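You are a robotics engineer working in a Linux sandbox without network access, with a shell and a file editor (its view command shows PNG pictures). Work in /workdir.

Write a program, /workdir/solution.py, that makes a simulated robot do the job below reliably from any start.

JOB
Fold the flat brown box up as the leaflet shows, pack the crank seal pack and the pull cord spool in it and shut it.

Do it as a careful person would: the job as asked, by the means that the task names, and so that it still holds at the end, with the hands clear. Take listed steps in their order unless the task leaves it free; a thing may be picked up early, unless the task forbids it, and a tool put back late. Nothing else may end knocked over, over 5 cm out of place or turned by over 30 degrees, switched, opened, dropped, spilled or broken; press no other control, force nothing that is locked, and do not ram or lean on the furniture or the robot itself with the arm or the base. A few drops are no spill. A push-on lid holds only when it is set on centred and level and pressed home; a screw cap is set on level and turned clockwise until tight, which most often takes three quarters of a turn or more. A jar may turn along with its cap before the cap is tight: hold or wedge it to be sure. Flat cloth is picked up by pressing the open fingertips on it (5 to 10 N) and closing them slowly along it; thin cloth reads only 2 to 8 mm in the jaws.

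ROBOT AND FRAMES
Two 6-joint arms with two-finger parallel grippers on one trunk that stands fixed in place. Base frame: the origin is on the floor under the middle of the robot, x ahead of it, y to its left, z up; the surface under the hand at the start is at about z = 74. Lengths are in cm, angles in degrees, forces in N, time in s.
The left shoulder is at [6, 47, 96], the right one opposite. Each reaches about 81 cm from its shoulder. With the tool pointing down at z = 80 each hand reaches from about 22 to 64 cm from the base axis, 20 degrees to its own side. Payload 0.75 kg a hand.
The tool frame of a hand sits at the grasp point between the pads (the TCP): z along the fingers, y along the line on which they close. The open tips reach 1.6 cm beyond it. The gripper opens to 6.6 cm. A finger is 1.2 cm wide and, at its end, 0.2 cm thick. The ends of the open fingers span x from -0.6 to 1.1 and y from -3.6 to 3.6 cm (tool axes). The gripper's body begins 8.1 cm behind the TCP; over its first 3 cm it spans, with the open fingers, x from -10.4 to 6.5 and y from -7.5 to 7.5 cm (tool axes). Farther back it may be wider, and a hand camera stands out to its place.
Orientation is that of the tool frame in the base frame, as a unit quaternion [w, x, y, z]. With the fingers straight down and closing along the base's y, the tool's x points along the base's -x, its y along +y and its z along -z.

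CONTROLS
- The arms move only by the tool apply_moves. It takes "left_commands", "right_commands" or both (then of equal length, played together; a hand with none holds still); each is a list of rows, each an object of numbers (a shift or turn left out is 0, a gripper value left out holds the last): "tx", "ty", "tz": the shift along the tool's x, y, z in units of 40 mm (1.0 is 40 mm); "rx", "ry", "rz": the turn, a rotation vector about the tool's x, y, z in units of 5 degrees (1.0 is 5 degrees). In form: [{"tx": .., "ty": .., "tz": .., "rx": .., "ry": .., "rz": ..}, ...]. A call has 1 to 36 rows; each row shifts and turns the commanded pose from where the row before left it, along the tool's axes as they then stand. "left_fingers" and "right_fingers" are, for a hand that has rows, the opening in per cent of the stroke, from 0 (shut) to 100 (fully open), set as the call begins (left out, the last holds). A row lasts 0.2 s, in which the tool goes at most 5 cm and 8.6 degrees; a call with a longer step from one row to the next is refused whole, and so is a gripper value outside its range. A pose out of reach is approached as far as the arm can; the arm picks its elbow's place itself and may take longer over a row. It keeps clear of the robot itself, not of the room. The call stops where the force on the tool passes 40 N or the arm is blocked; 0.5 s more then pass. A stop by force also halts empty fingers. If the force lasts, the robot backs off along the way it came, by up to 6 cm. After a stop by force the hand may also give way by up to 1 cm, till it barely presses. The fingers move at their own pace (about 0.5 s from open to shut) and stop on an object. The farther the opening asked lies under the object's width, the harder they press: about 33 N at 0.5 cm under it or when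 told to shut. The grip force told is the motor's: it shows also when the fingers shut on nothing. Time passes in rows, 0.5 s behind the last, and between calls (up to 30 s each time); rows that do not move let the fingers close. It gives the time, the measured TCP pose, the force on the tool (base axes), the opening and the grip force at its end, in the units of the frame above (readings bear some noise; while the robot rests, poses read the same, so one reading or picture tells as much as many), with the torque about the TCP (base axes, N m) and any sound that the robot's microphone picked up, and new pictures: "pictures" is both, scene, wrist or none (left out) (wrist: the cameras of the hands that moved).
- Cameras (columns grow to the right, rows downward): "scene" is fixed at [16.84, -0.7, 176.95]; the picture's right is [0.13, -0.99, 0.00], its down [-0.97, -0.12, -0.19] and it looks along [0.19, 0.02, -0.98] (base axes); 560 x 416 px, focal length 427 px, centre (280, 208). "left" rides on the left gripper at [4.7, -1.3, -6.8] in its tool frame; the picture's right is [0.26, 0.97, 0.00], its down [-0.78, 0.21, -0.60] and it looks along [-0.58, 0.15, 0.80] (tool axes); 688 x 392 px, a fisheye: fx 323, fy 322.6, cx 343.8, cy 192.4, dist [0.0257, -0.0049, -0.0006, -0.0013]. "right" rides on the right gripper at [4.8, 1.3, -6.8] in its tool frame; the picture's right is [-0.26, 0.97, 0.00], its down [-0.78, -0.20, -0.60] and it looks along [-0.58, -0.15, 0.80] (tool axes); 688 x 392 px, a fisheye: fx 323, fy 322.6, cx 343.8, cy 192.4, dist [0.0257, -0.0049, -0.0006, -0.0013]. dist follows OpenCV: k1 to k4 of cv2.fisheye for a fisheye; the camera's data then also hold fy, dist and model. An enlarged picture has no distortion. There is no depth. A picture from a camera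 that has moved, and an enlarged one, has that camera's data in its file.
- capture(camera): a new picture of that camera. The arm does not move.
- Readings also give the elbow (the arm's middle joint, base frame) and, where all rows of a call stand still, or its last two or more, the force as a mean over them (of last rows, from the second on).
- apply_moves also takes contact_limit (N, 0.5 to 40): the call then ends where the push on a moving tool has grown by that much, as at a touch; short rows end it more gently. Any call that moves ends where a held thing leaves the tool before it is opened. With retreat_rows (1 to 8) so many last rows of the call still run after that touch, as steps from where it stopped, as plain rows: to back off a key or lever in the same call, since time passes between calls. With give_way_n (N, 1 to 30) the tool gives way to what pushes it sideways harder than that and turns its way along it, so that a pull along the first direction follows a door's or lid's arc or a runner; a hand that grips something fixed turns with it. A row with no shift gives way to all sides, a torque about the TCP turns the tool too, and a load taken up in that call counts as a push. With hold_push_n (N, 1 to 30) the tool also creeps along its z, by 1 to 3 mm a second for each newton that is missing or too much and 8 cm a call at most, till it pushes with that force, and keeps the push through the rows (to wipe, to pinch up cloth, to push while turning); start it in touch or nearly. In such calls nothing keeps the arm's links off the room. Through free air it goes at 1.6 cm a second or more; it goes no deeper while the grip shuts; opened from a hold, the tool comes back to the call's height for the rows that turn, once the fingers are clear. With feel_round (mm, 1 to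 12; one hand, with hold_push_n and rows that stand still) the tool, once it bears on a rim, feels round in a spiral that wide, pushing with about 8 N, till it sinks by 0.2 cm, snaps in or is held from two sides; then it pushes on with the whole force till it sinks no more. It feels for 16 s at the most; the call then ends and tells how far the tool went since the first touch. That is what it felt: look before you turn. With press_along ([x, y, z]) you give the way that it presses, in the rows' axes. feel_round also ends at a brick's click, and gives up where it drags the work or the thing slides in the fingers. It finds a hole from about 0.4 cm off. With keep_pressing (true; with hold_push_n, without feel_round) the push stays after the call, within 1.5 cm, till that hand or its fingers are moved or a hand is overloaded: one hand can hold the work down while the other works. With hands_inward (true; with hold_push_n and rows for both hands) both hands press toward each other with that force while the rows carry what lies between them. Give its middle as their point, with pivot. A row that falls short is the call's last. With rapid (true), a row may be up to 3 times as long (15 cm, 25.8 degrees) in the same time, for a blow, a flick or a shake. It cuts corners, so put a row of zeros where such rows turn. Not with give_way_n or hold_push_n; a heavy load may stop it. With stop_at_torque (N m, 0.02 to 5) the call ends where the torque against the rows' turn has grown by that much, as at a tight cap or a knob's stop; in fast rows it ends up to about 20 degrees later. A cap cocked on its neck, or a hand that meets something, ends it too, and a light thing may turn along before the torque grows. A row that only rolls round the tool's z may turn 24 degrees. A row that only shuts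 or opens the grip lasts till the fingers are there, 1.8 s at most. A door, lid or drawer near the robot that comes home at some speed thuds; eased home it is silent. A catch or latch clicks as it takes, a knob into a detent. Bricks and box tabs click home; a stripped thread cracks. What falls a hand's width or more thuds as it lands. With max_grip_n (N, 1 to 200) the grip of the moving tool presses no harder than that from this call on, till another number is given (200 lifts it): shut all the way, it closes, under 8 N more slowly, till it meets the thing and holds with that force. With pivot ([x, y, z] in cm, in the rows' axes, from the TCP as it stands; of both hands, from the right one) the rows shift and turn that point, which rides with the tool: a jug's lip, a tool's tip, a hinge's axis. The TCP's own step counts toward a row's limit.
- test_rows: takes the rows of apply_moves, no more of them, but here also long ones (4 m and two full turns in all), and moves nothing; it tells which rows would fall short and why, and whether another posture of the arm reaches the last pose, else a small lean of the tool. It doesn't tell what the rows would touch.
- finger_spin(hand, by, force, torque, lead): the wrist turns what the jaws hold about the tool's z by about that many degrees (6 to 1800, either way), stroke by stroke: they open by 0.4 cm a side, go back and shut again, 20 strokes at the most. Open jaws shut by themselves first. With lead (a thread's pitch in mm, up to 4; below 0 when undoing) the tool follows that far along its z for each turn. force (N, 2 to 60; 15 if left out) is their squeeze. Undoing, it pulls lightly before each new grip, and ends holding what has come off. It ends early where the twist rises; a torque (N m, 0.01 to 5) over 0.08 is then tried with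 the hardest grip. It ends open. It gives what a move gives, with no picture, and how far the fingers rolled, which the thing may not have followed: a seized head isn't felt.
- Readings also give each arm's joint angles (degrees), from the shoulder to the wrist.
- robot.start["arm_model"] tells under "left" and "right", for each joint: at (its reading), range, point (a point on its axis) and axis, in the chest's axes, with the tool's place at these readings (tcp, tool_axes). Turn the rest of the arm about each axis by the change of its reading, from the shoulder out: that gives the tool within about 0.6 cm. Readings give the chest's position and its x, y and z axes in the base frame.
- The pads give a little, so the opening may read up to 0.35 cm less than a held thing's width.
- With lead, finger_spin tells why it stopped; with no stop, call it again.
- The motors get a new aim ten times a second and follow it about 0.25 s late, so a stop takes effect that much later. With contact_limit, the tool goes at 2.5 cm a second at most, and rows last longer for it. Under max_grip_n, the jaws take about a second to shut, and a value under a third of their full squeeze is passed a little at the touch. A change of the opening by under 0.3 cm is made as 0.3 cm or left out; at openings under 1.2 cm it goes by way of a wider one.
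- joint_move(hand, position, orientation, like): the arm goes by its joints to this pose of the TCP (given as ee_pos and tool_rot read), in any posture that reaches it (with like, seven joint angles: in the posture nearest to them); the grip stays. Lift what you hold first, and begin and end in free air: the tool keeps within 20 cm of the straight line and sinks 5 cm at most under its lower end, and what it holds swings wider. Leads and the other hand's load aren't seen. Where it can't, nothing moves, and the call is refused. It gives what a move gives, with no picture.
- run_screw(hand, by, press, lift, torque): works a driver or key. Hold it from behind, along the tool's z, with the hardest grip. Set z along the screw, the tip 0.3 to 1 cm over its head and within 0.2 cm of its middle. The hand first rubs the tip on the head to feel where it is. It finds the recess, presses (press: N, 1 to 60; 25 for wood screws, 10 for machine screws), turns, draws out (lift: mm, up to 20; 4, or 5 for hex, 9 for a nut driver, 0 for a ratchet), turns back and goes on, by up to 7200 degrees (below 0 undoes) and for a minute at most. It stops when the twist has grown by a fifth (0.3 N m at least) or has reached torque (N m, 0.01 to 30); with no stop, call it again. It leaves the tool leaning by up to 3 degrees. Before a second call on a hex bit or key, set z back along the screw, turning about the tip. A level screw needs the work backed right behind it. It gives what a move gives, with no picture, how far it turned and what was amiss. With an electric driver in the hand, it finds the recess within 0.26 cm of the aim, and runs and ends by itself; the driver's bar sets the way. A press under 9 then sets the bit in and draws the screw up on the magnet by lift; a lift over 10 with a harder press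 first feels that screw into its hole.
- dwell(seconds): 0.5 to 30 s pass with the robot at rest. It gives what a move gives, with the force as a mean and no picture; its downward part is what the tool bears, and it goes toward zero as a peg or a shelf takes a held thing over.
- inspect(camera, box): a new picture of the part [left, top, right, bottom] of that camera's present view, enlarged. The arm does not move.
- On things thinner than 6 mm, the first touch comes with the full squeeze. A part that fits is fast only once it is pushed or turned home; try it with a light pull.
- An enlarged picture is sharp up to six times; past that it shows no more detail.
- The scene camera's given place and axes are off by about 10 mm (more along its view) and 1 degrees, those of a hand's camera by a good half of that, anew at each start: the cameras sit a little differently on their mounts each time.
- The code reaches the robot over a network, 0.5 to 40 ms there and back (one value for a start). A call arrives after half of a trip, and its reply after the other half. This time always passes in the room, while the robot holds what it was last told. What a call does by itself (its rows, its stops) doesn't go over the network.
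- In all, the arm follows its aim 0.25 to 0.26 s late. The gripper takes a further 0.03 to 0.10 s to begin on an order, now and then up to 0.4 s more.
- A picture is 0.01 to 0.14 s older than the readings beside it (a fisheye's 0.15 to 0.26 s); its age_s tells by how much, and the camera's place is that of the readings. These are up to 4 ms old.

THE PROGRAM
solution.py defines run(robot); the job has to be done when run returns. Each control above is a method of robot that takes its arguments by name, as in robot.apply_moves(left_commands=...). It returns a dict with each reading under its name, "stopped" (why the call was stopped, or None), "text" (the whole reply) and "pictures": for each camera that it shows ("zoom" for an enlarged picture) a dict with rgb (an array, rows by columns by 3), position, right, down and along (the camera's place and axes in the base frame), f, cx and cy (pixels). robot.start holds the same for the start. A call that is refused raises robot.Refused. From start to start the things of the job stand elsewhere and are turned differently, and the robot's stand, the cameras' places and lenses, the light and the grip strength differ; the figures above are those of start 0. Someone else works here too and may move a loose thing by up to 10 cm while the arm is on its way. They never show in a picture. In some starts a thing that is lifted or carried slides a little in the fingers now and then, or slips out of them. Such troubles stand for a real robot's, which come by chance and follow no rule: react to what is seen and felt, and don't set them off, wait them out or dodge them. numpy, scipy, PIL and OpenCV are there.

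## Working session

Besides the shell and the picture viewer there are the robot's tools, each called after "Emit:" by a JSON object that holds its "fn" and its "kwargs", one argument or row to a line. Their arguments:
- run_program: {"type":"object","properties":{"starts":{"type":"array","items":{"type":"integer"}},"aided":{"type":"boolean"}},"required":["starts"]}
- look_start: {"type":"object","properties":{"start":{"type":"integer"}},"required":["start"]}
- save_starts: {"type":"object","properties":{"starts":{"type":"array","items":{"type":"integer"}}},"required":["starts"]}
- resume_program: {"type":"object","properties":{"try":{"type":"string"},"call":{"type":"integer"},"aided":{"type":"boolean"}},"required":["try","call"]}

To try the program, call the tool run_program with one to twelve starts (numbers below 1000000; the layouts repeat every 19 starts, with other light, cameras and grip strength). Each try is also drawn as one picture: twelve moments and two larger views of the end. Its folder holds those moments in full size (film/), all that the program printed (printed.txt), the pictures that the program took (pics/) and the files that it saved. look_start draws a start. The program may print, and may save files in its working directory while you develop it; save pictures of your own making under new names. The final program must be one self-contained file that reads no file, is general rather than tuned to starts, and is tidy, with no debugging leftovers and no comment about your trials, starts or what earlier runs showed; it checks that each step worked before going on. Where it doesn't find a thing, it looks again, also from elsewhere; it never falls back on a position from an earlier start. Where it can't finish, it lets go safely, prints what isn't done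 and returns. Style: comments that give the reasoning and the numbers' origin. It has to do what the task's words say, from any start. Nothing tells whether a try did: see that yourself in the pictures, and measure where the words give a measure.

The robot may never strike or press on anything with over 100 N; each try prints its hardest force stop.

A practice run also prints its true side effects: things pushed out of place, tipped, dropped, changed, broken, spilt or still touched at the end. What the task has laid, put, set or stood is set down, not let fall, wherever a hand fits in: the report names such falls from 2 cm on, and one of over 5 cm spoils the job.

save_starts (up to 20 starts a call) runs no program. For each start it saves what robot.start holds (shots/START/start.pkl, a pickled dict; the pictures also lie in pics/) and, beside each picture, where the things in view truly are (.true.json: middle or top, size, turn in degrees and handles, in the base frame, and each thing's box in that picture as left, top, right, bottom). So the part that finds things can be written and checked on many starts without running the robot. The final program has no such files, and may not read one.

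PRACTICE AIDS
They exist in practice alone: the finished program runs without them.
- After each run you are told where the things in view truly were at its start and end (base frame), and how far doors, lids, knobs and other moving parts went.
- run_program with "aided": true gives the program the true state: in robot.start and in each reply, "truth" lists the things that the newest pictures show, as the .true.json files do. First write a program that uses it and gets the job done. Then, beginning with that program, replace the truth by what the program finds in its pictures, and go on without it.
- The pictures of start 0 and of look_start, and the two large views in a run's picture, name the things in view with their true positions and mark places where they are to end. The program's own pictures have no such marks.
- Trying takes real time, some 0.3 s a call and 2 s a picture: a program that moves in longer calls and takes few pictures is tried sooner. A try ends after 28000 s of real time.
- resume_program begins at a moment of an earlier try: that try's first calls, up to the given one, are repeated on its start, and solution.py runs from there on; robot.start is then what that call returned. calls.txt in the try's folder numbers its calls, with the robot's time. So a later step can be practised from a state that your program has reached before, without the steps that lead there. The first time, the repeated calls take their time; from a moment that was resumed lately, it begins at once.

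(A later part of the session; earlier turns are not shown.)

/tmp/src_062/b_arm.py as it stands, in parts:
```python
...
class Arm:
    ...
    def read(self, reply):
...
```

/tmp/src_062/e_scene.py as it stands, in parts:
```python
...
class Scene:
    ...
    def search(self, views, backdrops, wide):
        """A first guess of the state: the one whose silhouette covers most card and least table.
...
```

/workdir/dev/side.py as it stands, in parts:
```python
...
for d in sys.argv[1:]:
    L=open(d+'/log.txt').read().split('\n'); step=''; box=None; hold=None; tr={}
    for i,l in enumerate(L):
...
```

```bash
cd /workdir && sed -i "s/step=''; box=None;/step=''; way=['','x']; legs=[]; box=None;/" dev/side.py && python3 dev/side.py runs/063_start* | cut -c1-130 | sed 's/the right hand was stopped (stopped in/R/; s/the left hand was stopped (stopped in/L/'
```

```text
t19 TROUBLE sliding the box was stopped
 19 F w10r 1 t ? 39,4,-15 h21 |land  0.03 F 9 |press  0.29  0.02 N14 F16 H4,0 |sl 1.1  0.44 N16 H-2,20 -0.8
 19 F w11r 1 t 0 39,4,-19 h23 |land -0.07 F 7 |press  0.08  0.01 N15 F17 H4,0 |sl 2.5  3.35 N 5 H-4,20 0.0
 19 F w14r 1 t 0 36,5,-21 h23 |land -0.05 F 6 |press  0.46 -0.04 N14 F16 H4,-1 |sl 1.2  0.77 N14 H-3,20 -0.2
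 19 F w2 r 1 t 0 35,6,-24 h23 |land  0.05 F 8 |press  0.52  0.05 N16 F18 H3,0 |sl 1.3  0.73 N14 H-2,20 4.6
 19 F w6 r 1 t 1 34,6,-27 h24 |land  0.07 F 9 |press  0.41  0.05 N13 F16 H3,-2 |sl 1.2  0.75 N13 H-1,20 6.1
 19 F w6 r 1 t 2 33,7,-29 h22 |land  0.09 F 7 |press  0.72  0.00 N12 F19 H4,-2 |sl 1.2  3.29 N 2 H-10,15 4.7
 19 F w2 r 1 t 2 32,8,-32 h22 |land  0.13 F10 |press  0.67  0.04 N11 F18 H4,0 |sl 3.6  3.24 N 1 H-8,14 22.1
 19 F w2 r 1 t 2 29,10,-37 h21 |land -0.04 F 3 |press  2.62  0.04 N 3 F 8 H4,-1 |sl 2.8  1.36 N 0 H-8,22 16.4
 19 F w3 r 2 t 2 38,4,-34 h22 |land -0.06 F 2 |press  1.20 -0.25 N11 F10 H4,1 |sl 2.7  1.55 N 2 H0,30 6.2
 19 F w15r 1 t 2 36,6,-37 h22 |land -0.11 F 4 |press  0.48 -0.10 N12 F14 H3,0 |sl 2.3  2.97 N 1 H-1,19 7.5
 19 F w3 r 1 t 2 34,8,-41 h21 |land -0.03 F14 |press  0.61  0.01 N13 F21 H3,-1 |sl 2.3  3.08 N 0 H-3,18 14.4
t19 TROUBLE failed to lift the far side
 20 F w0 l 1 t ? 32,12,2 h25 |land  0.10 F 5 |press  0.54 -0.01 N16 F14 H2,0 |sl 1.0  2.02 N 4 H-1,16 2.1
 20 F w4 l 1 t 2 31,12,3 h22 |land  0.09 F 6 |press  0.33  0.01 N17 F14 H3,5 |sl 0.8  0.65 N15 H-4,20 10.1
 20 F w4 l 2 t 9 30,11,5 h22 |land  0.12 F 8 |press  0.21 -0.02 N18 F14 H3,0 |sl 1.0  0.43 N10 H-6,24 30.5
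 20 N w0 l 1 t ? 42,-6,3 h22 |land -0.10 F10 |press  0.06 -0.02 N20 F14 H15,19 |sl 0.0 -0.00 N14 H5,16 14.0
t20 TROUBLE L row 5 (right hand): the force on the tool passed its limit at 40 N (the readings
 20 N w1 l 2 t10 42,-6,2 h20 |land  0.06 F 9 |press  0.05 -0.06 N13 F17 H2,23 |sl 1.1  0.01 N 9 H0,11 26.8
 23 F w0 l 1 t ? 33,7,9 h24 |land  0.27 F 7 |press  0.46  0.04 N10 F 8 H1,1 |sl 1.0  0.64 N13 H0,22 5.6
 23 F w0 l 1 t 5 32,7,10 h25 |land  0.31 F 7 |press  0.34 -0.04 N18 F14 H-1,1 |sl 0.9  0.69 N14 H-3,25 14.5
 23 F w0 l 2 t10 31,7,12 h17 |land  0.18 F 3 |press  0.55 -0.03 N13 F15 H3,1 |sl 1.3  0.29 N 9 H-5,28 27.5
 23 N w2 r 1 t ? 39,6,15 h16 |land -0.09 F 9 |press  0.11 -0.04 N22 F11 H7,19 |sl 0.0 -0.07 N15 H6,18 8.5
t23 TROUBLE R row 5 (left hand): the force on the tool passed its limit at 42 N (the readings
 23 N w6 r 2 t 9 39,6,15 h20 |land -0.10 F 3 |press  0.18 -0.04 N17 F 9 H12,24 |sl 0.0  0.05 N 9 H0,12 34.6
 24 F w0 l 1 t ? 37,10,-1 h18 |land  0.13 F 6 |press  0.31  0.04 N13 F14 H3,1 |sl 0.9  1.90 N 7 H-2,18 2.5
 24 F w4 l 1 t 2 36,10,0 h24 |land  0.17 F 9 |press  0.06 -0.02 N18 F14 H3,4 |sl 0.6  0.41 N16 H2,22 10.8
 24 F w4 l 2 t11 36,10,3 h22 |land  0.17 F 8 |press  0.02  0.04 N18 F17 H2,2 |sl 0.5  0.72 N 9 H-5,25 33.5
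 24 N w0 l 1 t ? 38,6,-30 h21 |land -0.05 F12 |press  0.09  0.01 N23 F 3 H10,24 |sl 0.0  0.12 N18 H6,22 18.7
 24 N w0 l 2 t12 38,6,-30 h24 |land -0.01 F 2 |press  0.14  0.17 N22 F 3 H13,28 |sl 0.3  0.09 N 9 H5,23 33.0
 25 F w2 r 1 t ? 29,3,-16 h23 |land -0.29 F 7 |press  0.19 -0.02 N14 F14 H2,0 |sl 1.0  0.53 N12 H1,21 4.1
 25 F w6 r 1 t 4 28,3,-17 h23 |land -0.36 F 9 |press -0.25 -0.04 N15 F16 H2,2 |sl 0.1  0.03 N14 H0,21 10.1
 25 F w6 r 2 t10 29,3,-15 h25 |land -0.31 F 7 |press -0.51  0.03 N15 F16 H0,0 |sl 0.2  0.30 N 7 H-3,30 32.6
 25 N w14r 1 t ? 38,12,14 h14 |land  0.33 F10 |press  0.15 -0.08 N24 F17 H11,20 |sl 0.3  0.09 N16 H8,17 17.0
 25 N w10r 2 t 5 38,12,15 h 1 |land  0.40 F 6 |press  0.14  0.00 N21 F 8 H20,33 |sl 2.1  0.13 N 9 H2,1 19.0
 25 N w2 r 2 t16 38,12,14 h20 |land  0.05 F 2 |press  0.19 -0.26 N18 F 7 H14,19 |sl 0.0  0.16 N10 H4,9 32.9
 26 N w10r 1 t ? 39,12,11 h20 |land  0.17 F 8 |press  0.12 -0.03 N23 F13 H7,18 |sl 0.0  0.08 N15 H5,21 9.6
t26 TROUBLE R row 5 (left hand): the force on the tool passed its limit at 43 N (the readings
 26 N w10r 2 t10 40,12,11 h23 |land  0.10 F 3 |press  0.16 -0.28 N21 F13 H11,21 |sl 0.3  0.49 N 9 H4,8 36.0
 26 F w0 l 1 t ? 40,12,13 h22 |land  0.05 F 8 |press  0.51  0.00 N12 F15 H5,0 |sl 0.9  0.53 N17 H-2,22 4.4
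 26 F w4 l 1 t 5 39,12,14 h22 |land  0.02 F 8 |press  0.07  0.00 N17 F16 H6,2 |sl 0.6  0.33 N16 H-3,24 11.0
 26 F w4 l 2 t11 39,12,18 h19 |land -0.06 F 8 |press -0.16  0.01 N17 F16 H2,7 |sl 0.8  0.44 N 9 H0,30 33.2
 27 F w2 r 1 t ? 28,9,-37 h26 |land -0.03 F10 |press -0.38  0.00 N16 F16 H1,-2 |sl 1.1  0.76 N 8 H0,21 5.2
 27 F w2 r 1 t 5 27,9,-39 h22 |land -0.12 F13 |press -0.54 -0.04 N15 F15 H3,-2 |sl 0.5  0.33 N11 H-3,19 16.6
 27 F w2 r 2 t12 27,10,-40 h22 |land -0.15 F 6 |press  0.69  0.00 N11 F11 H2,0 |sl 1.8  0.37 N 4 H-12,24 26.2
 27 N w2 r 1 t ? 42,8,0 h20 |land -0.05 F10 |press  0.08  0.01 N16 F12 H12,23 |sl 0.0  0.12 N13 H4,17 12.6
 27 N w2 r 2 t12 42,8,0 h23 |land  0.09 F 3 |press  0.22 -0.09 N20 F 7 H12,33 |sl 0.0  0.32 N 8 H0,14 34.2
 28 F w2 r 1 t ? 34,-2,-17 h25 |land  0.39 F 5 |press  2.61  0.05 N 2 F17 H3,0 |sl 3.2  2.79 N 4 H-5,18 5.2
 28 F w2 r 1 t ? 31,-1,-22 h24 |land  0.04 F14 |press  0.55  0.01 N14 F16 H3,0 |sl 1.3  2.77 N 1 H-4,18 -0.3
 28 F w6 r 1 t ? 30,0,-24 h22 |land  0.15 F12 |press  0.67  0.03 N12 F15 H1,1 |sl 1.0  2.64 N 3 H-8,18 10.6
 28 F w3 r 1 t ? 37,-2,-22 h22 |land  0.12 F 9 |press  0.67  0.03 N14 F15 H3,1 |sl 1.9  3.02 N 4 H-4,20 -0.4
 28 F w6 r 1 t ? 36,-1,-25 h24 |land  0.22 F 7 |press  2.79  0.02 N 1 F15 H3,-1 |sl 3.2  3.02 N 3 H-10,18 4.6
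 28 F w7 r 1 t ? 33,1,-30 h22 |land  0.21 F10 |press  0.34  0.06 N12 F24 H4,0 |sl 1.9  2.76 N 2 H-2,22 5.7
 28 F w7 r 1 t ? 32,2,-32 h23 |land  0.02 F 9 |press  0.59  0.00 N13 F14 H2,0 |sl 2.8  2.86 N 1 H-3,21 5.1
 28 F w10r 1 t ? 29,4,-37 h25 |land -0.08 F 9 |press  0.68 -0.01 N11 F15 H2,-1 |sl 1.4  2.49 N 0 H-10,14 6.8
 28 F w7 r 1 t ? 37,-1,-33 h19 |land -0.01 F 9 |press  0.61  0.06 N14 F16 H3,0 |sl 2.0  3.04 N 1 H-3,23 -0.2
t28 TROUBLE no place found for the box from which to lift the far side
 28 F w10r 1 t ? 38,-2,-33 h19 |land  0.11 F12 |press  0.58  0.03 N14 F16 H4,0 |sl 1.3  2.85 N 2 H-10,17 -0.5
 28 F w11r 1 t ? 37,-2,-33 h20 |land  0.01 F 8 |press  0.58  0.05 N13 F16 H1,-1 |sl 2.2  2.90 N 1 H0,21 1.4
t28 TROUBLE failed to lift the far side
 31 F w0 l 1 t ? 38,5,31 h21 |land  0.41 F 7 |press  0.44  0.02 N14 F16 H2,-1 |sl 1.1  0.79 N13 H-3,22 5.3
 31 F w0 l 1 t 5 37,4,32 h23 |land  0.37 F10 |press  0.54  0.01 N11 F16 H2,1 |sl 1.1  0.82 N13 H-4,23 9.1
 31 F w1 l 2 t 9 36,4,34 h17 |land  0.27 F 8 |press -0.06 -0.04 N17 F18 H1,0 |sl 1.8  0.79 N 4 H1,34 27.1
t31 TROUBLE sliding the box was stopped
 31 N w2 r 1 t ? 40,1,25 h19 |land -0.17 F12 |press  0.07 -0.07 N26 F10 H10,21 |sl 0.3  0.02 N14 H9,18 10.0
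 31 N w2 r 2 t10 40,1,26 h21 |land -0.24 F11 |press  0.12  0.00 N23 F16 H13,29 |sl 0.0 -0.02 N 8 H4,23 32.6
 32 N w1 l 1 t ? 42,3,15 h20 |land  0.19 F 7 |press  0.04 -0.04 N17 F11 H7,28 |sl 1.3  2.39 N 2 H0,17 1.9
 32 N w2 r 1 t ? 44,3,14 h18 |land -0.22 F12 |press  0.08  0.02 N24 F12 H8,24 |sl 0.0  0.01 N14 H7,18 9.2
 32 N w2 r 2 t 8 44,3,14 h23 |land  0.04 F 9 |press  0.11 -0.01 N18 F12 H13,31 |sl 0.3  0.08 N 9 H-2,18 34.4
 32 F w0 l 1 t ? 35,16,8 h20 |land  0.27 F 7 |press  0.35 -0.02 N16 F14 H4,1 |sl 1.1  0.77 N15 H-3,20 9.0
 32 F w0 l 2 t 8 34,16,10 h21 |land  0.28 F 8 |press  0.32  0.04 N18 F15 H6,1 |sl 0.9  0.48 N10 H-9,29 31.9
 34 F w0 l 1 t ? 40,9,19 h20 |land  0.31 F 2 |press  0.92 -0.02 N14 F14 H1,0 |sl 1.3  2.68 N 5 H-1,20 2.8
 34 F w1 l 1 t 3 38,8,21 h22 |land  0.38 F 7 |press  0.72  0.02 N12 F15 H5,2 |sl 1.8  1.42 N12 H-2,22 5.6
 34 F w4 l 1 t 6 37,8,22 h21 |land  0.33 F 8 |press  0.59  0.03 N15 F17 H4,2 |sl 1.2  0.82 N13 H5,25 9.5
 34 F w5 l 2 t10 36,7,23 h20 |land  0.27 F 8 |press  0.11  0.03 N16 F17 H3,0 |sl 1.7  0.70 N 8 H-2,32 27.0
 34 N w2 r 1 t ? 39,8,23 h17 |land  0.15 F 8 |press  0.15 -0.01 N24 F12 H9,17 |sl 0.0  0.16 N14 H7,25 14.0
 34 N w2 r 2 t12 39,8,23 h20 |land  0.08 F 2 |press  0.23  0.29 N23 F 3 H15,32 |sl 0.0  0.05 N10 H1,19 31.4
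 35 F w0 l 1 t ? 36,9,24 h23 |land  0.40 F 8 |press  0.29  0.00 N17 F14 H3,-2 |sl 0.9  0.71 N13 H0,22 6.4
 35 F w0 l 1 t 6 36,8,26 h20 |land  0.34 F 7 |press  0.34  0.01 N18 F14 H4,2 |sl 0.8  0.68 N15 H-3,24 10.6
 35 F w1 l 2 t11 35,8,28 h18 |land  0.26 F 7 |press  0.01 -0.08 N15 F15 H4,0 |sl 1.6  0.69 N 6 H0,33 28.0
 35 N w2 r 1 t ? 42,-2,14 h17 |land -0.06 F11 |press  0.06 -0.07 N25 F12 H10,24 |sl 0.0  0.03 N14 H7,21 12.0
 35 N w2 r 2 t11 42,-2,14 h21 |land -0.06 F 9 |press  0.22 -0.04 N17 F12 H14,36 |sl 0.0  0.01 N10 H0,17 33.5
```

```bash
cd /workdir && for s in 31 19; do grep -B9 -A1 "TROUBLE sliding" runs/063_start$s/log.txt | cut -c1-230; done; cat src/k_move.py | sed -n 1,110p
```

```text
PLAN 3.0 [ 39.5   0.  -22.5] () [inf inf inf inf inf inf inf inf inf inf inf inf inf inf inf inf]
SLIDE [34.91  2.4  36.7 ] -> [ 39.5   0.  -22.5] [ 39.5   0.  -22.5] 31 ('left', array([0.09, 1.91, 1.95])) []
#140 t279 n7 R[-3.35 -2.82  8.85] e[-0.05  0.01  0.02] F[ 0  0 -4] o0.0
#141 t282 n11 R[-26.84 -27.33  32.36] e[ 0.01  0.17 -0.12] F[ 6 -1  1] o6.6
#142 t284 n7 L[0. 2. 9.] e[ 0.03 -0.07 -0.03] F[1 9 1] o6.6
SEEN #145 S+L s0 fit273 mis0.3 [34.89  2.41 36.65] d[0.09 0.01 0.65] cpu67
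#146 t287 n4 L[0.  2.  1.5] e[-0.   -0.05  0.09] F[ 0 -1  2] o6.6
#147 t289 n8 L[0.  2.  0.3] e[-0.03 -0.06  0.04] F[ 0 -7 21] o6.6
#148 t291 n31 L[ 3.97 -3.66  0.3 ] e[-3.73  5.19  0.03] F[-1  0  5] o6.6 box[35.2  2.2 35. ] stopped in row 8 (left hand): the force on the tool passed its limit at 40 N (the readings are from after the stop); the commanded pose i
TROUBLE sliding the box was stopped
#149 t292 n1 R[-26.81 -27.37  32.37] e[-0.29  0.03 -0.1 ] F[ 2 -1  0] o6.6 L[0.24 1.53 0.33] e[ 0.04 -0.02  0.02] F[ 1 -2 -1] o6.6

STEP lift the far side call 52 t115 cpu36 {}
PLAN 4.28 [ 38.   4. -30.] () [0.57  inf  inf  inf 0.65  inf  inf  inf 0.73  inf  inf  inf 0.81  inf  inf  inf]
SLIDE [30.83 10.81 -3.08] -> [ 38.   4. -30.] [ 38.   4. -30.] 21 ('left', array([0.09, 1.91, 1.95])) []
#53 t139 n9 L[0. 2. 9.] e[ 0.22  0.35 -0.34] F[ 1 -1  3] o6.6
SEEN #56 S+L s0 fit264 mis0.0 [30.85 10.83 -3.12] d[-0.25 -0.07 -0.12] cpu38
#57 t142 n4 L[0.  2.  1.5] e[ 0.1   0.07 -0.26] F[ 3 -3  2] o6.6
#58 t144 n8 L[0.  2.  0.3] e[0.09 0.12 0.04] F[ 4 -3 26] o6.6
#59 t146 n21 L[ 8.42 -4.64  0.3 ] e[-6.77  5.49  0.09] F[-1  0  5] o6.6 box[32.7  9.4 -5. ] stopped in row 8 (left hand): the force on the tool passed its limit at 40 N (the readings are from after the stop); the commanded pose is
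TROUBLE sliding the box was stopped
#60 t147 n1 R[  1.23 -47.33  32.47] e[-0.21 -0.13 -0.08] F[ 1  0 -1] o6.6 L[1.65 0.84 0.39] e[ 0.09 -0.05  0.02] F[ 3 -3 -2] o6.6
from j_eyes import *  #dev


# ---------------------------------------------------------------- sliding and carrying

def glide(*places):
    """Places along straight lines through the given ones, about 0.7 cm or 2 degrees apart."""
    legs = [np.linspace(a, b, int(apart(a, b) / 0.7) + 2)[1:] for a, b in zip(places, places[1:])]
    return np.vstack([places[0], *legs])


class Porter:
    """Slides the box and carries the two things."""

    def __init__(self, rig, eyes, planner):
        self.rig, self.eyes, self.planner = rig, eyes, planner
        self.scene, self.room = rig.scene, rig.room

    def handles(self):
        """Acts that take hold of the box so as to slide it, the best first."""
        angles, handles = self.scene.angles, []
        for lean, s, hand, flip in itertools.product((0, 22), (1, -1), HANDS, (1, -1)):
            if angles["side" + mark(s)] > 80:
                act = grip_side(hand, angles, s, lean, flip)
                balls = act.balls(hand)
                gaps = card_gaps(balls[:, :3], angles)
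                if all((gap - balls[:, 3]).min() > 0.5 for panel, gap in gaps.items() if panel != "side" + mark(s)):
                    handles.append(act)
        if max(angles["front"], angles["top"], angles["back"], angles["flap"]) < 5:
            # Fingertips hold flat card better than the table does; with the jaws open they also turn it.
            for v, lean, (hand, own), turn in itertools.product((2, 17), (10, 30), SIDE.items(), (45, 0, 90)):
                act = hold(hand, (0, v), (lean * cosd(turn), -lean * own * sind(turn), -own * turn), 14, OPEN)
                balls = act.balls(hand)
                gaps = card_gaps(balls[:, :3], angles)
                if all((gaps[panel] - balls[:, 3]).min() > 0.5 for panel in ("side+", "side-") if angles[panel] > 5):
                    handles.append(act)
        return handles

    def choose_slide(self, target):
        """The handle and the way that get nearest to the target, and the things that lie in that way."""
        place, options = self.scene.place.copy(), []
        middle = (place + target) / 2
        corners = ([], [(*place[:2], target[2])], [(*target[:2], place[2])], [(*middle[:2], place[2]), (*middle[:2], target[2])])
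        handles = self.handles()
        for corner in corners:
            way = glide(place, *map(vec, corner), target)
            # What is tight already where the box lies may stay so, but must not get tighter.
            card, card_loose = (m - np.minimum(m[..., :1] - 0.1, 0) for m in self.planner.card_margins(self.scene.angles, way))
            for number, act in enumerate(handles):
                margins, loose = self.planner.act_margins(act, way)
                count = np.r_[np.minimum(margins, card) < 0, True].argmax()
                if count > 1:
                    blocking = [name for name, m in zip(self.room.things, np.minimum(loose, card_loose)) if m[:count].min() < 0]
                    cost = (0.4 * apart(way[count - 1], target) + 0.3 * strain(margins[:count].min()) + 0.005 * count
                            + PARKING_COST * len(blocking) + 0.01 * number + 0.3 * act.last[1].any())
                    options.append((cost, act, way[:count], blocking))
        return min(options, key=lambda option: option[0])[1:] if options else (None, [place], [])

    def slide(self, target, later):
        """Slide the box toward a target; False if it can't be brought nearer. `later` are the places after that."""
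        rig = self.rig
        act, way, blocking = self.choose_slide(target)
        log("SLIDE", self.scene.place, "->", target, way[-1], len(way), act and (act.hand, act.last[0][0]), blocking)  #dev
        if apart(way[-1], target) > max(apart(way[0], target) - 2, 0.1):
            return False
        if blocking:
            return self.park(blocking[0], [*way[::4], *later])
        rig.let_go()
        rig.retire(OTHER[act.hand])
        rig.approach(act, way[0])
        if not self.eyes.look(act.hand):
            return True
        way += np.linspace(1, 0, len(way))[:, None] * (self.scene.place - way[0])
        rig.perform(act, way[0])
        poses, pushes = zip(*(in_room(place, act.last)[0] for place in way))
        # Pressed card takes about 4 N along the way; a gripped box next to nothing.
        stations = [(pose, push + 4 * push.any() * unit(pose[0] - before[0] + 1e-6))
                    for before, pose, push in zip(poses, poses[1:], pushes[1:])]
        arrived = rig.move(5, {act.hand: stations}, laden=True)
        self.scene.unsettle(1, 3, way[-1] if arrived else None)
        if not arrived:
            raise Trouble("sliding the box was stopped")
        start, opening = act.starts[act.hand]
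        rig.move(1, {act.hand: [(poses[-1], np.zeros(3))]}, fingers={act.hand: opening}, wait=2)
        rig.move(1.5, {act.hand: in_room(way[-1], start)})
        self.eyes.look(act.hand)
        return True

    def choose_carry(self, name, goals):
        """The hand, its tilt and the stations that take a thing to one of the goals (x, y, yaw, cost)."""
        start, options = self.room.things[name], []
        grips = start[2] + vec(0, 180) if name == PACK else np.arange(0, 360, 30)
        firsts = np.array([(*start[:2], yaw) for yaw in grips])
        lasts = np.vstack([goals, goals + (0, 0, 180, 0)])
        turns = (lasts[:, 2] - firsts[:, 2:] + 180) % 360 - 180
        for hand, tilt in itertools.product(HANDS, (0, 15, -15, 30, -30)):
            act = pick_up(hand, tilt, 0)
            margins = np.minimum(self.planner.act_margins(act, firsts)[0][:, None], self.planner.act_margins(act, lasts[:, :3])[0])
            costs = lasts[:, 3] + strain(margins) + 0.003 * np.abs(turns) + 0.01 * abs(tilt)
            options += [(costs[i, j], act, tilt, np.linspace(firsts[i], (*lasts[j, :2], firsts[i, 2] + turns[i, j]), 26))
                        for i, j in zip(*np.nonzero(costs < np.inf))]
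        card = placed(self.scene.place[None], np.vstack(folded(COVERS, self.scene.angles)))[0]
        standing = np.vstack([card[card[:, 2] > TABLE + 1.5], (999, 0, 0)])
        for _, act, tilt, way in sorted(options, key=lambda option: option[0])[:300]:
            arm = self.rig.arms[act.hand]
            heights = np.interp(cdist(way[:, :2], standing[:, :2]).min(1), (8, 14), (CARRY_HIGH, CARRY_LOW))
            stations = [in_room(place, above_thing(tilt, z))[0] for place, z in zip(way, heights)]
            ends = [in_room(way[i], above_thing(tilt, z))[0] for i in (0, -1) for z in (1.3, CARRY_HIGH)]
            angles = [arm.ik(pose) - arm.errors[:6] for pose, _ in ends + stations[::3]]
            if self.planner.act_margins(act, way)[0].min() >= 0 and self.rig.clearance(act.hand, angles, OPEN, name).min() > 0.4:
```

```bash
cd /workdir && cat src/i_plan.py
```

```text
from h_steps import *  #dev


# ---------------------------------------------------------------- where to work
#
# The arms reach each step only with the box in some places, so it is slid about between steps.
# Margins are in cm, below 0 where something can't be done. Sliding the box once costs 1.

PLACES = grid(np.arange(23, 52, 1.5), np.arange(-14, 31, 2), np.arange(-45, 46, 7.5))
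COMPASS = np.array([(cosd(a), sind(a)) for a in range(0, 360, 20)])
PARKING_COST = 2.0


def outermost(balls):
    """Of each layer 2.5 cm thick, the balls that stand out farthest to some side."""
    level = np.round(balls[:, 2] / 2.5)
    layers = [balls[level == z] for z in np.unique(level)]
    return np.vstack([layer[np.unique((layer[:, :2] @ COMPASS.T + layer[:, 3:]).argmax(0))] for layer in layers])


def in_the_way(held, angles):
    """Whether standing card leaves no room for the hand that holds the box down."""
    balls = held.balls(held.hand)
    balls = balls[balls[:, 2] > 1.5]
    return (np.min(list(card_gaps(balls[:, :3], angles).values()), 0) < balls[:, 3]).any()


def strain(margin):
    return np.where(margin < 0, np.inf, 0.08 * np.maximum(3 - margin, 0) ** 2)


def apart(a, b, degrees=3):
    """How far places lie apart, with so many degrees of turn counting as 1 cm."""
    return np.linalg.norm((a - b) / (1, 1, degrees), axis=-1)


class Planner:
    def __init__(self, rig):
        self.rig, self.room = rig, rig.room
        self.maps, self.things = {}, {}
        self.parked = []    # a thing's name for each time that it was moved aside
        self.bans = []    # a step and a test for the places from which it has proved impossible

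    def reach(self, hand, poses, places):
        """Margins of the joints through these poses of a thing, for each of its places."""
        arm, margins = self.rig.arms[hand], np.full(len(places), np.inf)
        alive, q = np.arange(len(places)), None
        for (p, R), _ in poses:
            some = places[alive]
            q = arm.ik((placed(some, p[None])[:, 0], turned(some, R.T).swapaxes(1, 2)), q)
            margins[alive] = np.minimum(margins[alive], spare(q - arm.errors[:6]) - 0.5)
            keep = margins[alive] >= 0
            alive, q = alive[keep], q[keep]
        return margins

    def thing_margins(self, balls, places):
        """Margins from each loose thing, as a row for each."""
        balls = balls[balls[:, 2] - balls[:, 3] < 3]
        points = placed(places, balls[:, :3])
        return np.array([(thing_gaps(*thing, points) - balls[:, 3]).min(1, initial=99) - 1.3
                         for thing in self.room.things.items()]).reshape(-1, len(places))

    def act_margins(self, act, places):
        """An act's margins for the arms and what is fixed, and those from the loose things."""
        margins, loose = np.full(len(places), np.inf), np.full((len(self.room.things), len(places)), np.inf)
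        for hand in act.starts:
            margins = np.minimum(margins, self.reach(hand, act.poses(hand), places))
            alive, balls = margins >= 0, act.balls(hand)
            if alive.any():
                loose[:, alive] = np.minimum(loose[:, alive], self.thing_margins(balls, places[alive]))
                balls = outermost(balls) if alive.sum() > 50 else balls
                gaps = self.room.fixed_gaps(placed(places[alive], balls[:, :3])) - balls[:, 3]
                margins[alive] = np.minimum(margins[alive], gaps.min(1) - 0.3)
        return margins, loose

    def on_table_by(self, points, places):
        return -outside_by(self.room.table, placed(places, points)).max(1)

    def card_margins(self, angles, places):
        """The same for the box itself. Flat card may hang over the table's edge or lie under the deck."""
        balls = flat_points(np.vstack(folded(COVERS, angles)))
        margins = np.minimum(self.on_table_by(RIMS[0], places) + 3,
                             self.room.leaflet_gaps(placed(places, outermost(balls)[:, :3])).min(1) - 0.5)
        high = balls[balls[:, 2] > 2.3]
        if len(high):
            margins = np.minimum(margins, deck_gaps(placed(places, outermost(high)[:, :3])).min(1) - 0.5)
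        thin = balls[np.unique(np.round(balls / 2.5), axis=0, return_index=True)[1]]
        return margins, self.thing_margins(thin, places)

    def weigh(self, step, angles, places, care=0.0):
        """The ways to do a step, the cost of each at each place, and where each loose thing blocks it.

        `care` is kept in hand (cm), for a box that will come to lie only near the place.
        """
        before, after = self.card_margins(angles, places), self.card_margins({**angles, **step.result}, places)
        card, card_loose = np.minimum(before[0], after[0]), np.minimum(before[1], after[1])
        for banned, test in self.bans:
            card[test(places) & (banned is step)] = -1
        some = card >= 0
        ways, costs, blocked, known = step.ways(angles), [], [], {}
        for held, act in ways:
            margins, loose = card.copy(), card_loose.copy()
            if held and ball_gaps(held.balls(held.hand, -1), act.balls(act.hand)).min() < 0.8:
                margins[:] = -1
            else:
                for part in filter(None, (held, act)):
                    if part not in known:
                        known[part] = self.act_margins(part, places[some])
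                    margins[some] = np.minimum(margins[some], known[part][0])
                    loose[:, some] = np.minimum(loose[:, some], known[part][1])
            if held:
                margins = np.minimum(margins, self.on_table_by(held.poses(held.hand)[-1][0][0][None], places) + 1)
            cramped = held is not None and in_the_way(held, angles)
            costs.append(strain(margins) + 0.5 * (margins < care / 2) + 4 * cramped + 0.02 * len(costs))
            blocked.append(loose < care)
        return ways, np.array(costs), dict(zip(self.room.things, np.swapaxes(blocked, 0, 1)))

    def without(self, weighed, gone):
        """The costs of the ways if these things are out of the way."""
        _, costs, blocked = weighed
        return np.where(np.any([blocked[name] for name in self.room.things if name not in gone], 0), np.inf, costs)

    def chart(self, steps, angles):
        """Weigh each step at all PLACES, anew whenever a loose thing has moved."""
        if any(apart(place, self.things.get(name, 0), 10) > 1.5 for name, place in self.room.things.items()):
            self.maps, self.things = {}, dict(self.room.things)
        for step in steps:
            if step not in self.maps:
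                self.maps[step] = self.weigh(step, angles, PLACES, 0.8)
            angles = {**angles, **step.result}

    def rule_out(self, step, middle, radius, degrees=3):
        self.bans.append((step, lambda places: apart(places, middle, degrees) < radius))
        self.maps.pop(step, None)

    def itinerary(self, steps, here, place, gone):
        """The cost of all steps and the box's place for each; `here` weighs the first at its present place."""
        values = [np.zeros(len(PLACES))]
        for i in reversed(range(len(steps))):
            packed = [step.name for step in steps[:i + 1]]
            own = self.without(self.maps[steps[i]], [*gone, *packed]).min(0)
            values.insert(0, own + np.minimum(values[0], 1 + values[0].min()))
        places, totals = [], []
        for now, later in zip(values, values[1:]):
            nearest = apart(PLACES, place).argmin()
            staying = now[nearest]
            if not places:
                staying = self.without(here, [*gone, steps[0].name]).min() + min(later[nearest], 1 + later.min())
            moving = 1 + now + 0.02 * apart(PLACES, place)
            place = PLACES[moving.argmin()] if moving.min() < staying else place
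            places.append(place)
            totals.append(min(moving.min(), staying))
        return totals[0], places

    def plan(self, steps, angles, place):
        """The cheapest course: its cost, the box's place for each step, and the things to move aside first."""
        self.chart(steps, angles)
        here, courses = self.weigh(steps[0], angles, place[None]), []
        for count in range(len(self.room.things) + 1):
            for gone in itertools.combinations(self.room.things, count):
                cost, places = self.itinerary(steps, here, place, gone)
                courses.append((cost + PARKING_COST * sum(1 + self.parked.count(name) for name in gone), places, gone))
        return min(courses, key=lambda course: course[0])
```

```bash
cd /workdir && grep -c "^SLIDE" runs/05[2-9]_*/log.txt runs/06*/log.txt | awk -F: '{s+=$2} END{print s}'; grep -h "^TROUBLE" runs/05[78]_*/log.txt runs/06[23]*/log.txt | cut -c1-90 | sed 's/row [0-9]*/row N/' | sort | uniq -c | sort -rn; grep -l "TROUBLE sliding" runs/*/log.txt; python3 - <<'E'
import re,glob,numpy as np
P=lambda s:np.array(s.split(),float)
for d in sorted(glob.glob('runs/06[23]_*/log.txt'))+sorted(glob.glob('runs/058_*/log.txt')):
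    L=open(d).read().split('\n')
    for i,l in enumerate(L):
        if l.startswith('SLIDE') and ('1.9' in l.split('array')[-1][-30:] or '1.7' in l[-30:] or ' 16.' in l[-40:] or True):
            seg=L[i+1:i+14]; k=[j for j,x in enumerate(seg) if re.search(r' 0\.3 ?\] e',x) and x.startswith('#')]
            e=[j for j,x in enumerate(seg) if x.startswith(('PLAN','CARRY'))]
            if len(k)>=2 and (not e or e[0]>k[1]):
                f=lambda x:re.search(r'F\[([^\]]*)\]',x)[1]
                m=re.findall(r'\[([^\]]*)\]',l); a,t,w=P(m[0]),P(m[1]),P(m[2])
                sn=[x for x in L[i+k[1]:i+k[1]+8] if x.startswith('SEEN')]
                got=P(re.search(r'mis\S+ \[([^\]]*)\]',sn[0])[1]) if sn else w*0
                print(d[5:16],re.search(r"'(\w+)'",l)[1][0],np.round(a).astype(int),np.round(w-a).astype(int),'F',f(seg[k[0]]),'|',f(seg[k[1]]),'miss',np.round(got-w,1),'STOP' if 'stopped' in seg[k[1]] else '')
E
```

```text
268
      7 TROUBLE the left hand was stopped (stopped in row N (right hand): the force on the tool pa
      4 TROUBLE the right hand was stopped (stopped in row N (left hand): the force on the tool pa
      3 TROUBLE the right hand's grip reads 0.0 cm
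      2 TROUBLE the left hand was stopped (stopped in row N (left hand): the force on the tool pas
      2 TROUBLE sliding the box was stopped
      2 TROUBLE forced abort
      2 TROUBLE failed to roll the front wall over the ears
      2 TROUBLE failed to lift the lid's edge
      2 TROUBLE failed to lift the far side
      1 TROUBLE the right hand was stopped (stopped in row N (right hand): the force on the tool p
      1 TROUBLE the right hand has met something
      1 TROUBLE the left hand's grip reads 0.0 cm
      1 TROUBLE the left hand was stopped (stopped in row N (left hand): the arm was blocked; the 
      1 TROUBLE the box does not stay where it is seen
      1 TROUBLE no place found for the box from which to lift the far side
      1 TROUBLE failed to lift the near side
      1 TROUBLE carrying the pull cord spool was stopped (stopped in row N (right hand): the held
runs/063_start19/log.txt
runs/063_start31/log.txt
062_start25 l [ 28   3 -17] [ 1  1 40] F  6 -5 18 | -12  11  25 miss [ -0.5  -1.2 -38.5] 
062_start31 l [40  7 41] [  1 -11 -48] F -1 -6 16 |  3 11 18 miss [ 1.1  2.  27.2] 
062_start32 l [45  3 12] [-1 -1 -4] F  4 -7 17 |  2 10 18 miss [0.2 0.1 2.8] 
062_start32 l [44  2 10] [ 0  0 -3] F  4 -8 18 |  8 -5 14 miss [0.2 0.  2.8] 
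062_start32 l [44  2 10] [ 0  0 -3] F  1  0 20 |  9 -9 10 miss [ 0.1 -0.   2.4] 
062_start32 l [44  2 10] [ 0  0 -2] F  5 -9 18 |   4 -12  15 miss [0.  0.1 2.2] 
062_start32 l [45  2  8] [ -7   4 -38] F  7 -8 18 | -8 10 19 miss [ 2.1 -1.5 31.2] 
062_start32 l [40  4  1] [ -2   2 -31] F  3 -2 17 |  6 -8  9 miss [ 1.6 -1.1 29.7] 
062_start32 l [40  5  0] [ -2   1 -30] F  4 -3 17 |  1  1 10 miss [ 1.3 -0.8 28.3] 
062_start34 l [43 16 20] [-3 -8  2] F  5 -7 16 |  2 10 16 miss [ 0.4  0.7 -3.7] 
063_start19 l [31 11 -3] [  7  -7 -27] F  4 -3 26 | -1  0  5 miss [-38.  -4.  30.] STOP
063_start19 l [32 10 -4] [  6  -6 -26] F  6 -5 15 | -10   8  15 miss [-0.1  0.3 16.8] 
063_start19 l [ 38   4 -13] [  0   0 -17] F  8 -5 15 | -12   8  16 miss [ 0.9 -0.5 15.2] 
063_start19 l [ 39   3 -15] [ -1   1 -15] F  9 -7 15 |  5 -3  8 miss [ 0.7 -0.3 14.5] 
063_start19 l [ 38   4 -18] [  0   0 -12] F 11 -6 17 | -13   6  17 miss [ 0.4 -0.2 10.8] 
063_start19 l [ 27  13 -40] [11 -9 10] F  5 -1 18 | -15   1  20 miss [-0.6  0.1 -3.5] 
063_start20 l [29 12  7] [ 13 -18  -7] F  2 -5 18 | -8 13 19 miss [-0.4  0.3  3.3] 
063_start25 l [ 28   4 -18] [ 3  0 41] F  7 -6 20 | -5  5  7 miss [ -0.5   2.1 -17.6] 
063_start25 l [ 28   3 -17] [ 2  1 40] F  4 -3 18 | -8  0 18 miss [ -0.1   3.1 -17.4] 
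063_start25 l [ 28   3 -17] [ 2  1 39] F  2 -2 21 | -11   5  20 miss [  0.8  -0.2 -21.1] 
063_start28 l [ 29   1 -26] [ 9 -3  4] F  6 -4 18 | -14   2  18 miss [-0.5  0.2  0.2] 
063_start28 l [ 28   5 -41] [10 -7 18] F  0 -2 19 | -14   1  18 miss [ -0.8   1.  -11.2] 
063_start28 l [ 37  -1 -34] [ 1 -1 11] F  6 -2 19 | -13   8  18 miss [ -0.7   0.8 -11. ] 
063_start28 l [ 37  -1 -34] [ 1 -1 11] F  4 -2 19 | -12   7  18 miss [ -0.7   0.8 -11. ] 
063_start28 l [ 36   0 -37] [ 2 -2 15] F  7 -3 17 | -14   3  19 miss [ -1.    1.1 -13.7] 
063_start28 l [ 37  -1 -36] [ 1 -1 14] F  6 -2 22 | -9  4 18 miss [ -0.9   0.9 -13.4] 
063_start28 l [ 37  -1 -36] [ 1 -1 13] F  7 -4 21 | -9  4 19 miss [ -0.8   0.8 -13.3] 
063_start28 l [ 37  -1 -36] [ 1 -1 13] F  5 -2 22 | -8  4 18 miss [ -0.8   0.8 -13.2] 
063_start28 l [ 37  -1 -36] [ 1 -1 13] F  0 -1 18 | -8  4 18 miss [ -0.7   0.6 -13. ] 
063_start28 l [ 37  -1 -36] [ 1 -1 13] F  9 -4 20 | -13   5  20 miss [ -0.6   0.6 -12.9] 
063_start28 l [ 37  -1 -35] [ 1 -1 13] F  4  0 20 | -8  6 18 miss [ -0.5   0.2 -12.5] 
063_start28 l [ 37  -2 -35] [ 1  0 12] F -5  0 18 |  6 -3  7 miss [ -0.4   0.2 -12.3] 
063_start28 l [ 38  -2 -35] [ 0  0 12] F  9 -2 18 | 10  1  6 miss [ -0.6   0.1 -12.1] 
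063_start28 l [ 37  -2 -35] [ 1  0 12] F  5 -2 18 |  8 -5  7 miss [ -0.5   0.2 -11.9] 
063_start28 l [ 38  -2 -34] [ 0  0 12] F  8 -1 20 |  3 -1  8 miss [ -0.4   0.1 -11.7] 
063_start28 l [ 38  -2 -34] [ 0  0 12] F 10 -3 20 | 10 -5  9 miss [ -0.3   0.1 -11.1] 
063_start28 l [ 38  -2 -34] [ 0  0 11] F -3  0 17 | 11  1  9 miss [ -0.3   0.1 -11.1] 
063_start28 l [ 38  -2 -34] [ 0  0 11] F 12 -4 18 |  8  0 10 miss [ -0.4   0.2 -10.8] 
063_start28 l [ 38  -2 -33] [ 0  0 11] F  7 -2 18 |  9 -1  7 miss [ -0.4   0.2 -10.6] 
063_start28 l [ 38  -2 -33] [ 0  0 11] F  7 -4 20 | 9 0 9 miss [ -0.3   0.  -10.5] 
063_start28 l [ 38  -2 -33] [ 0  0 11] F  4 -2 16 |  9 -3  9 miss [ -0.3   0.2 -10.1] 
063_start28 l [ 38  -2 -33] [ 0  0 10] F  6 -3 21 | 8 1 8 miss [ -0.3  -0.  -10.1] 
063_start28 l [ 38  -2 -33] [ 0  0 10] F 11 -5 18 |  8 -3  9 miss [-0.3  0.2 -9.6] 
063_start28 l [ 37  -1 -35] [ 1 -1 13] F  3 -1 19 | -15   3  18 miss [ -1.    0.9 -12. ] 
063_start28 l [ 37  -1 -35] [ 1 -1 12] F  6 -2 20 | -13   4  19 miss [ -0.8   0.7 -11.8] 
063_start28 l [ 37  -1 -34] [ 1 -1 12] F 12 -4 18 | -9  4 17 miss [ -0.8   0.7 -11.8] 
063_start28 l [ 37  -1 -34] [ 1 -1 12] F  9 -4 20 | -8  2 17 miss [ -0.8   0.7 -11.8] 
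063_start28 l [ 37  -1 -34] [ 1 -1 12] F  6 -2 20 | -13   6  18 miss [ -0.7   0.5 -11.5] 
063_start28 l [ 37  -2 -34] [ 1  0 11] F 10 -4 20 | -8  3 18 miss [ -0.6   0.4 -11.4] 
063_start28 l [ 37  -2 -34] [ 1  0 11] F  4 -1 21 | -13   6  19 miss [ -0.5   0.3 -11.1] 
063_start28 l [ 37  -2 -34] [ 1  0 11] F  1 -1 18 | -4  1  2 miss [ -0.3   0.1 -10.8] 
063_start28 l [ 38  -2 -33] [ 0  0 11] F 13 -6 18 | 11 -2  9 miss [ -0.4   0.3 -10.3] 
063_start28 l [ 38  -2 -33] [ 0  0 10] F 12 -5 18 |  5 -2  2 miss [ -0.5   0.3 -10.3] 
063_start31 l [35  2 37] [  5  -2 -59] F  0 -7 21 | -1  0  5 miss [-39.5   0.   22.5] STOP
063_start31 l [35  2 36] [  4  -2 -58] F -1 -3 18 | -3 13 18 miss [-0.7  1.4 29.2] 
063_start34 l [43 16 20] [-3 -8  2] F  7 -7 18 |  2 10 16 miss [ 0.2  0.6 -3.9] 
058_start0/ l [31 11 -3] [  7  -7 -27] F  4 -8 17 | -10  11  20 miss [ 0.3 -0.1 13.8] 
058_start0/ l [ 38   4 -16] [  0   0 -14] F  7 -3 19 | -11   7  18 miss [ 0.7 -0.6 12.6] 
058_start0/ l [ 39   3 -17] [ -1   1 -13] F  6 -4 18 |  6 -4  7 miss [ 0.4 -0.2 11.4] 
058_start10 l [ 48   8 -23] [-8 -4 -7] F 11 -2 18 | 7 1 7 miss [1.4 0.9 3.8] 
058_start10 l [ 41   5 -26] [-1 -1 -4] F  7 -3 14 | 12  3 17 miss [0.2 0.5 3.1] 
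058_start14 l [27 15  2] [5 1 5] F  1 -2 24 | -10   1  20 miss [-0.6 -0.5 -1.4] 
058_start2/ l [44 26 21] [ -8 -12 -14] F  4 -2 18 |  4  9 17 miss [1.9 2.3 6.5] 
058_start2/ l [38 16 14] [-2 -2 -6] F  1  0 17 |  4  8 18 miss [0.1 0.4 3.9] 
058_start2/ l [36 14 13] [  6 -20 -20] F  4 -4 21 | -6 12 17 miss [1.2 0.7 4.5] 
```

```bash
cd /workdir && grep -n "\.last\b" src/*.py dev/dry.py; grep -n "def attitude" -A8 src/a_math.py src/*.py | head -14; sed -n 110,183p src/k_move.py
```

```text
src/f_rig.py:25:        self.hand, self.legs, self.last = hand, [], start
src/f_rig.py:32:        self.last = stations[-1] if stations else self.last
src/k_move.py:55:                            + PARKING_COST * len(blocking) + 0.01 * number + 0.3 * act.last[1].any())
src/k_move.py:63:        log("SLIDE", self.scene.place, "->", target, way[-1], len(way), act and (act.hand, act.last[0][0]), blocking)  #dev
src/k_move.py:75:        poses, pushes = zip(*(in_room(place, act.last)[0] for place in way))
src/a_math.py:83:def attitude(lean_u, lean_v, roll):
src/a_math.py-84-    """Fingers down, turned by `roll` about the upright, then leant so that they point toward +u and +v.
src/a_math.py-85-
src/a_math.py-86-    At roll 0 the jaws close along v and the hand's camera is on the -u side.
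src/a_math.py-87-    """
src/a_math.py-88-    return rot((lean_v, -lean_u, 0)) @ rot_z(roll) @ np.diag([-1.0, 1.0, -1.0])
src/a_math.py-89-
src/a_math.py-90-
src/a_math.py-91-def nudge(pose, x):
--
src/a_math.py:83:def attitude(lean_u, lean_v, roll):
src/a_math.py-84-    """Fingers down, turned by `roll` about the upright, then leant so that they point toward +u and +v.
src/a_math.py-85-
src/a_math.py-86-    At roll 0 the jaws close along v and the hand's camera is on the -u side.
            if self.planner.act_margins(act, way)[0].min() >= 0 and self.rig.clearance(act.hand, angles, OPEN, name).min() > 0.4:
                return act.hand, tilt, way, stations
        return None

    def carry(self, name, goals):
        """Take a thing to one of the goals and look where it has come to lie; False if no hand can."""
        rig, eyes = self.rig, self.eyes
        rig.let_go()
        searched = False
        for _ in range(5):
            choice = self.choose_carry(name, goals)
            if choice is None:
                return False
            hand, tilt, way, stations = choice
            log("CARRY", name, hand, tilt, way[0], way[-1])  #dev
            planned = self.room.things[name]
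            take = pick_up(hand, tilt, eyes.floor(way[0]))
            rig.retire(OTHER[hand])
            rig.approach(take, way[0])
            # Someone may have moved it meanwhile.
            seen = eyes.spot(name, rig.views("scene", hand))
            if seen is None and not searched:
                eyes.find(name)
                searched = True
                continue
            self.room.things[name] = planned if seen is None else seen
            if apart(self.room.things[name], planned, 8) < 1.2:
                break
        else:
            raise Trouble(f"the {name} does not stay where it is seen")
        start = way[0] + self.room.things[name] - planned
        rig.perform(take, start)
        try:
            box = self.scene.place.copy()
            if not rig.move(2, {hand: stations}, laden=True):
                raise Trouble(f"carrying the {name} was stopped ({rig.reply['stopped']})")
            if eyes.recognise(rig.views("scene")) and apart(self.scene.place, box) > 1:
                raise Trouble("the box has been moved")
            self.put_down(name, hand, tilt, way[-1])
        except Trouble as trouble:
            print("Trouble:", trouble)
            log("TROUBLE", trouble)  #dev
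            if ONE_THING[0] < rig.arms[hand].opening < ONE_THING[1]:
                # It is still in the hand, so it goes back to where it lay.
                p, R = rig.arms[hand].true_pose()
                above = vec(p[0], p[1], TABLE + CARRY_HIGH + 1.6), R
                rig.move(1.5, {hand: [(above, np.zeros(3)), *in_room(start, above_thing(tilt, CARRY_HIGH))]})
                self.put_down(name, hand, tilt, start)
            else:
                rig.back_off(hand, OPEN)
        eyes.find(name, *rig.views("scene", hand))
        return True

    def put_down(self, name, hand, tilt, place):
        self.room.things[name] = place
        self.rig.perform(set_down(hand, tilt, self.eyes.floor(place)), place)

    def park(self, name, places):
        """Set a thing down where the blank leaves it alone at these places and between them; False if it can't be."""
        size = np.linalg.norm(CORNERS[name][:, :2], axis=1).max()
        spots = grid(np.arange(24, 60, 2.5), np.arange(-46, 10, 2.5), [TABLE])
        free = [-outside_by(self.room.table, spots) - 1.5, self.room.leaflet_gaps(spots) - 3,
                *(thing_gaps(*thing, spots) - 3 for thing in self.room.things.items() if thing[0] != name)]
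        spots = spots[(np.min(free, 0) > size) & (cdist(spots[:, :2], self.room.things[name][None, :2])[:, 0] > 4)]
        flat = np.vstack(COVERS)[::2]
        now, later = (cdist(spots, placed(some, flat).reshape(-1, 3)).min(1) - size
                      for some in (self.scene.place[None], glide(self.scene.place, *places)[::5]))
        # Fingers work up to 5 cm outside the blank's edge. The right hand has to fetch the thing
        # again, and points straight down with ease to about 52 cm from its shoulder.
        way, stretch = cdist(spots[:, :2], (self.room.things[name][:2], self.rig.arms["right"].shoulder[:2])).T
        costs = 0.4 * np.maximum(5 - later, 0) + 0.02 * way + 0.06 * np.maximum(stretch - 52, 0)
        best = [i for i in np.argsort(costs) if now[i] > 1 and stretch[i] < 62][:40]
        self.planner.parked.append(name)
        return bool(best) and self.carry(name, np.array([(*spots[i, :2], turn, costs[i]) for i in best for turn in (0, 60, 120)]))
```

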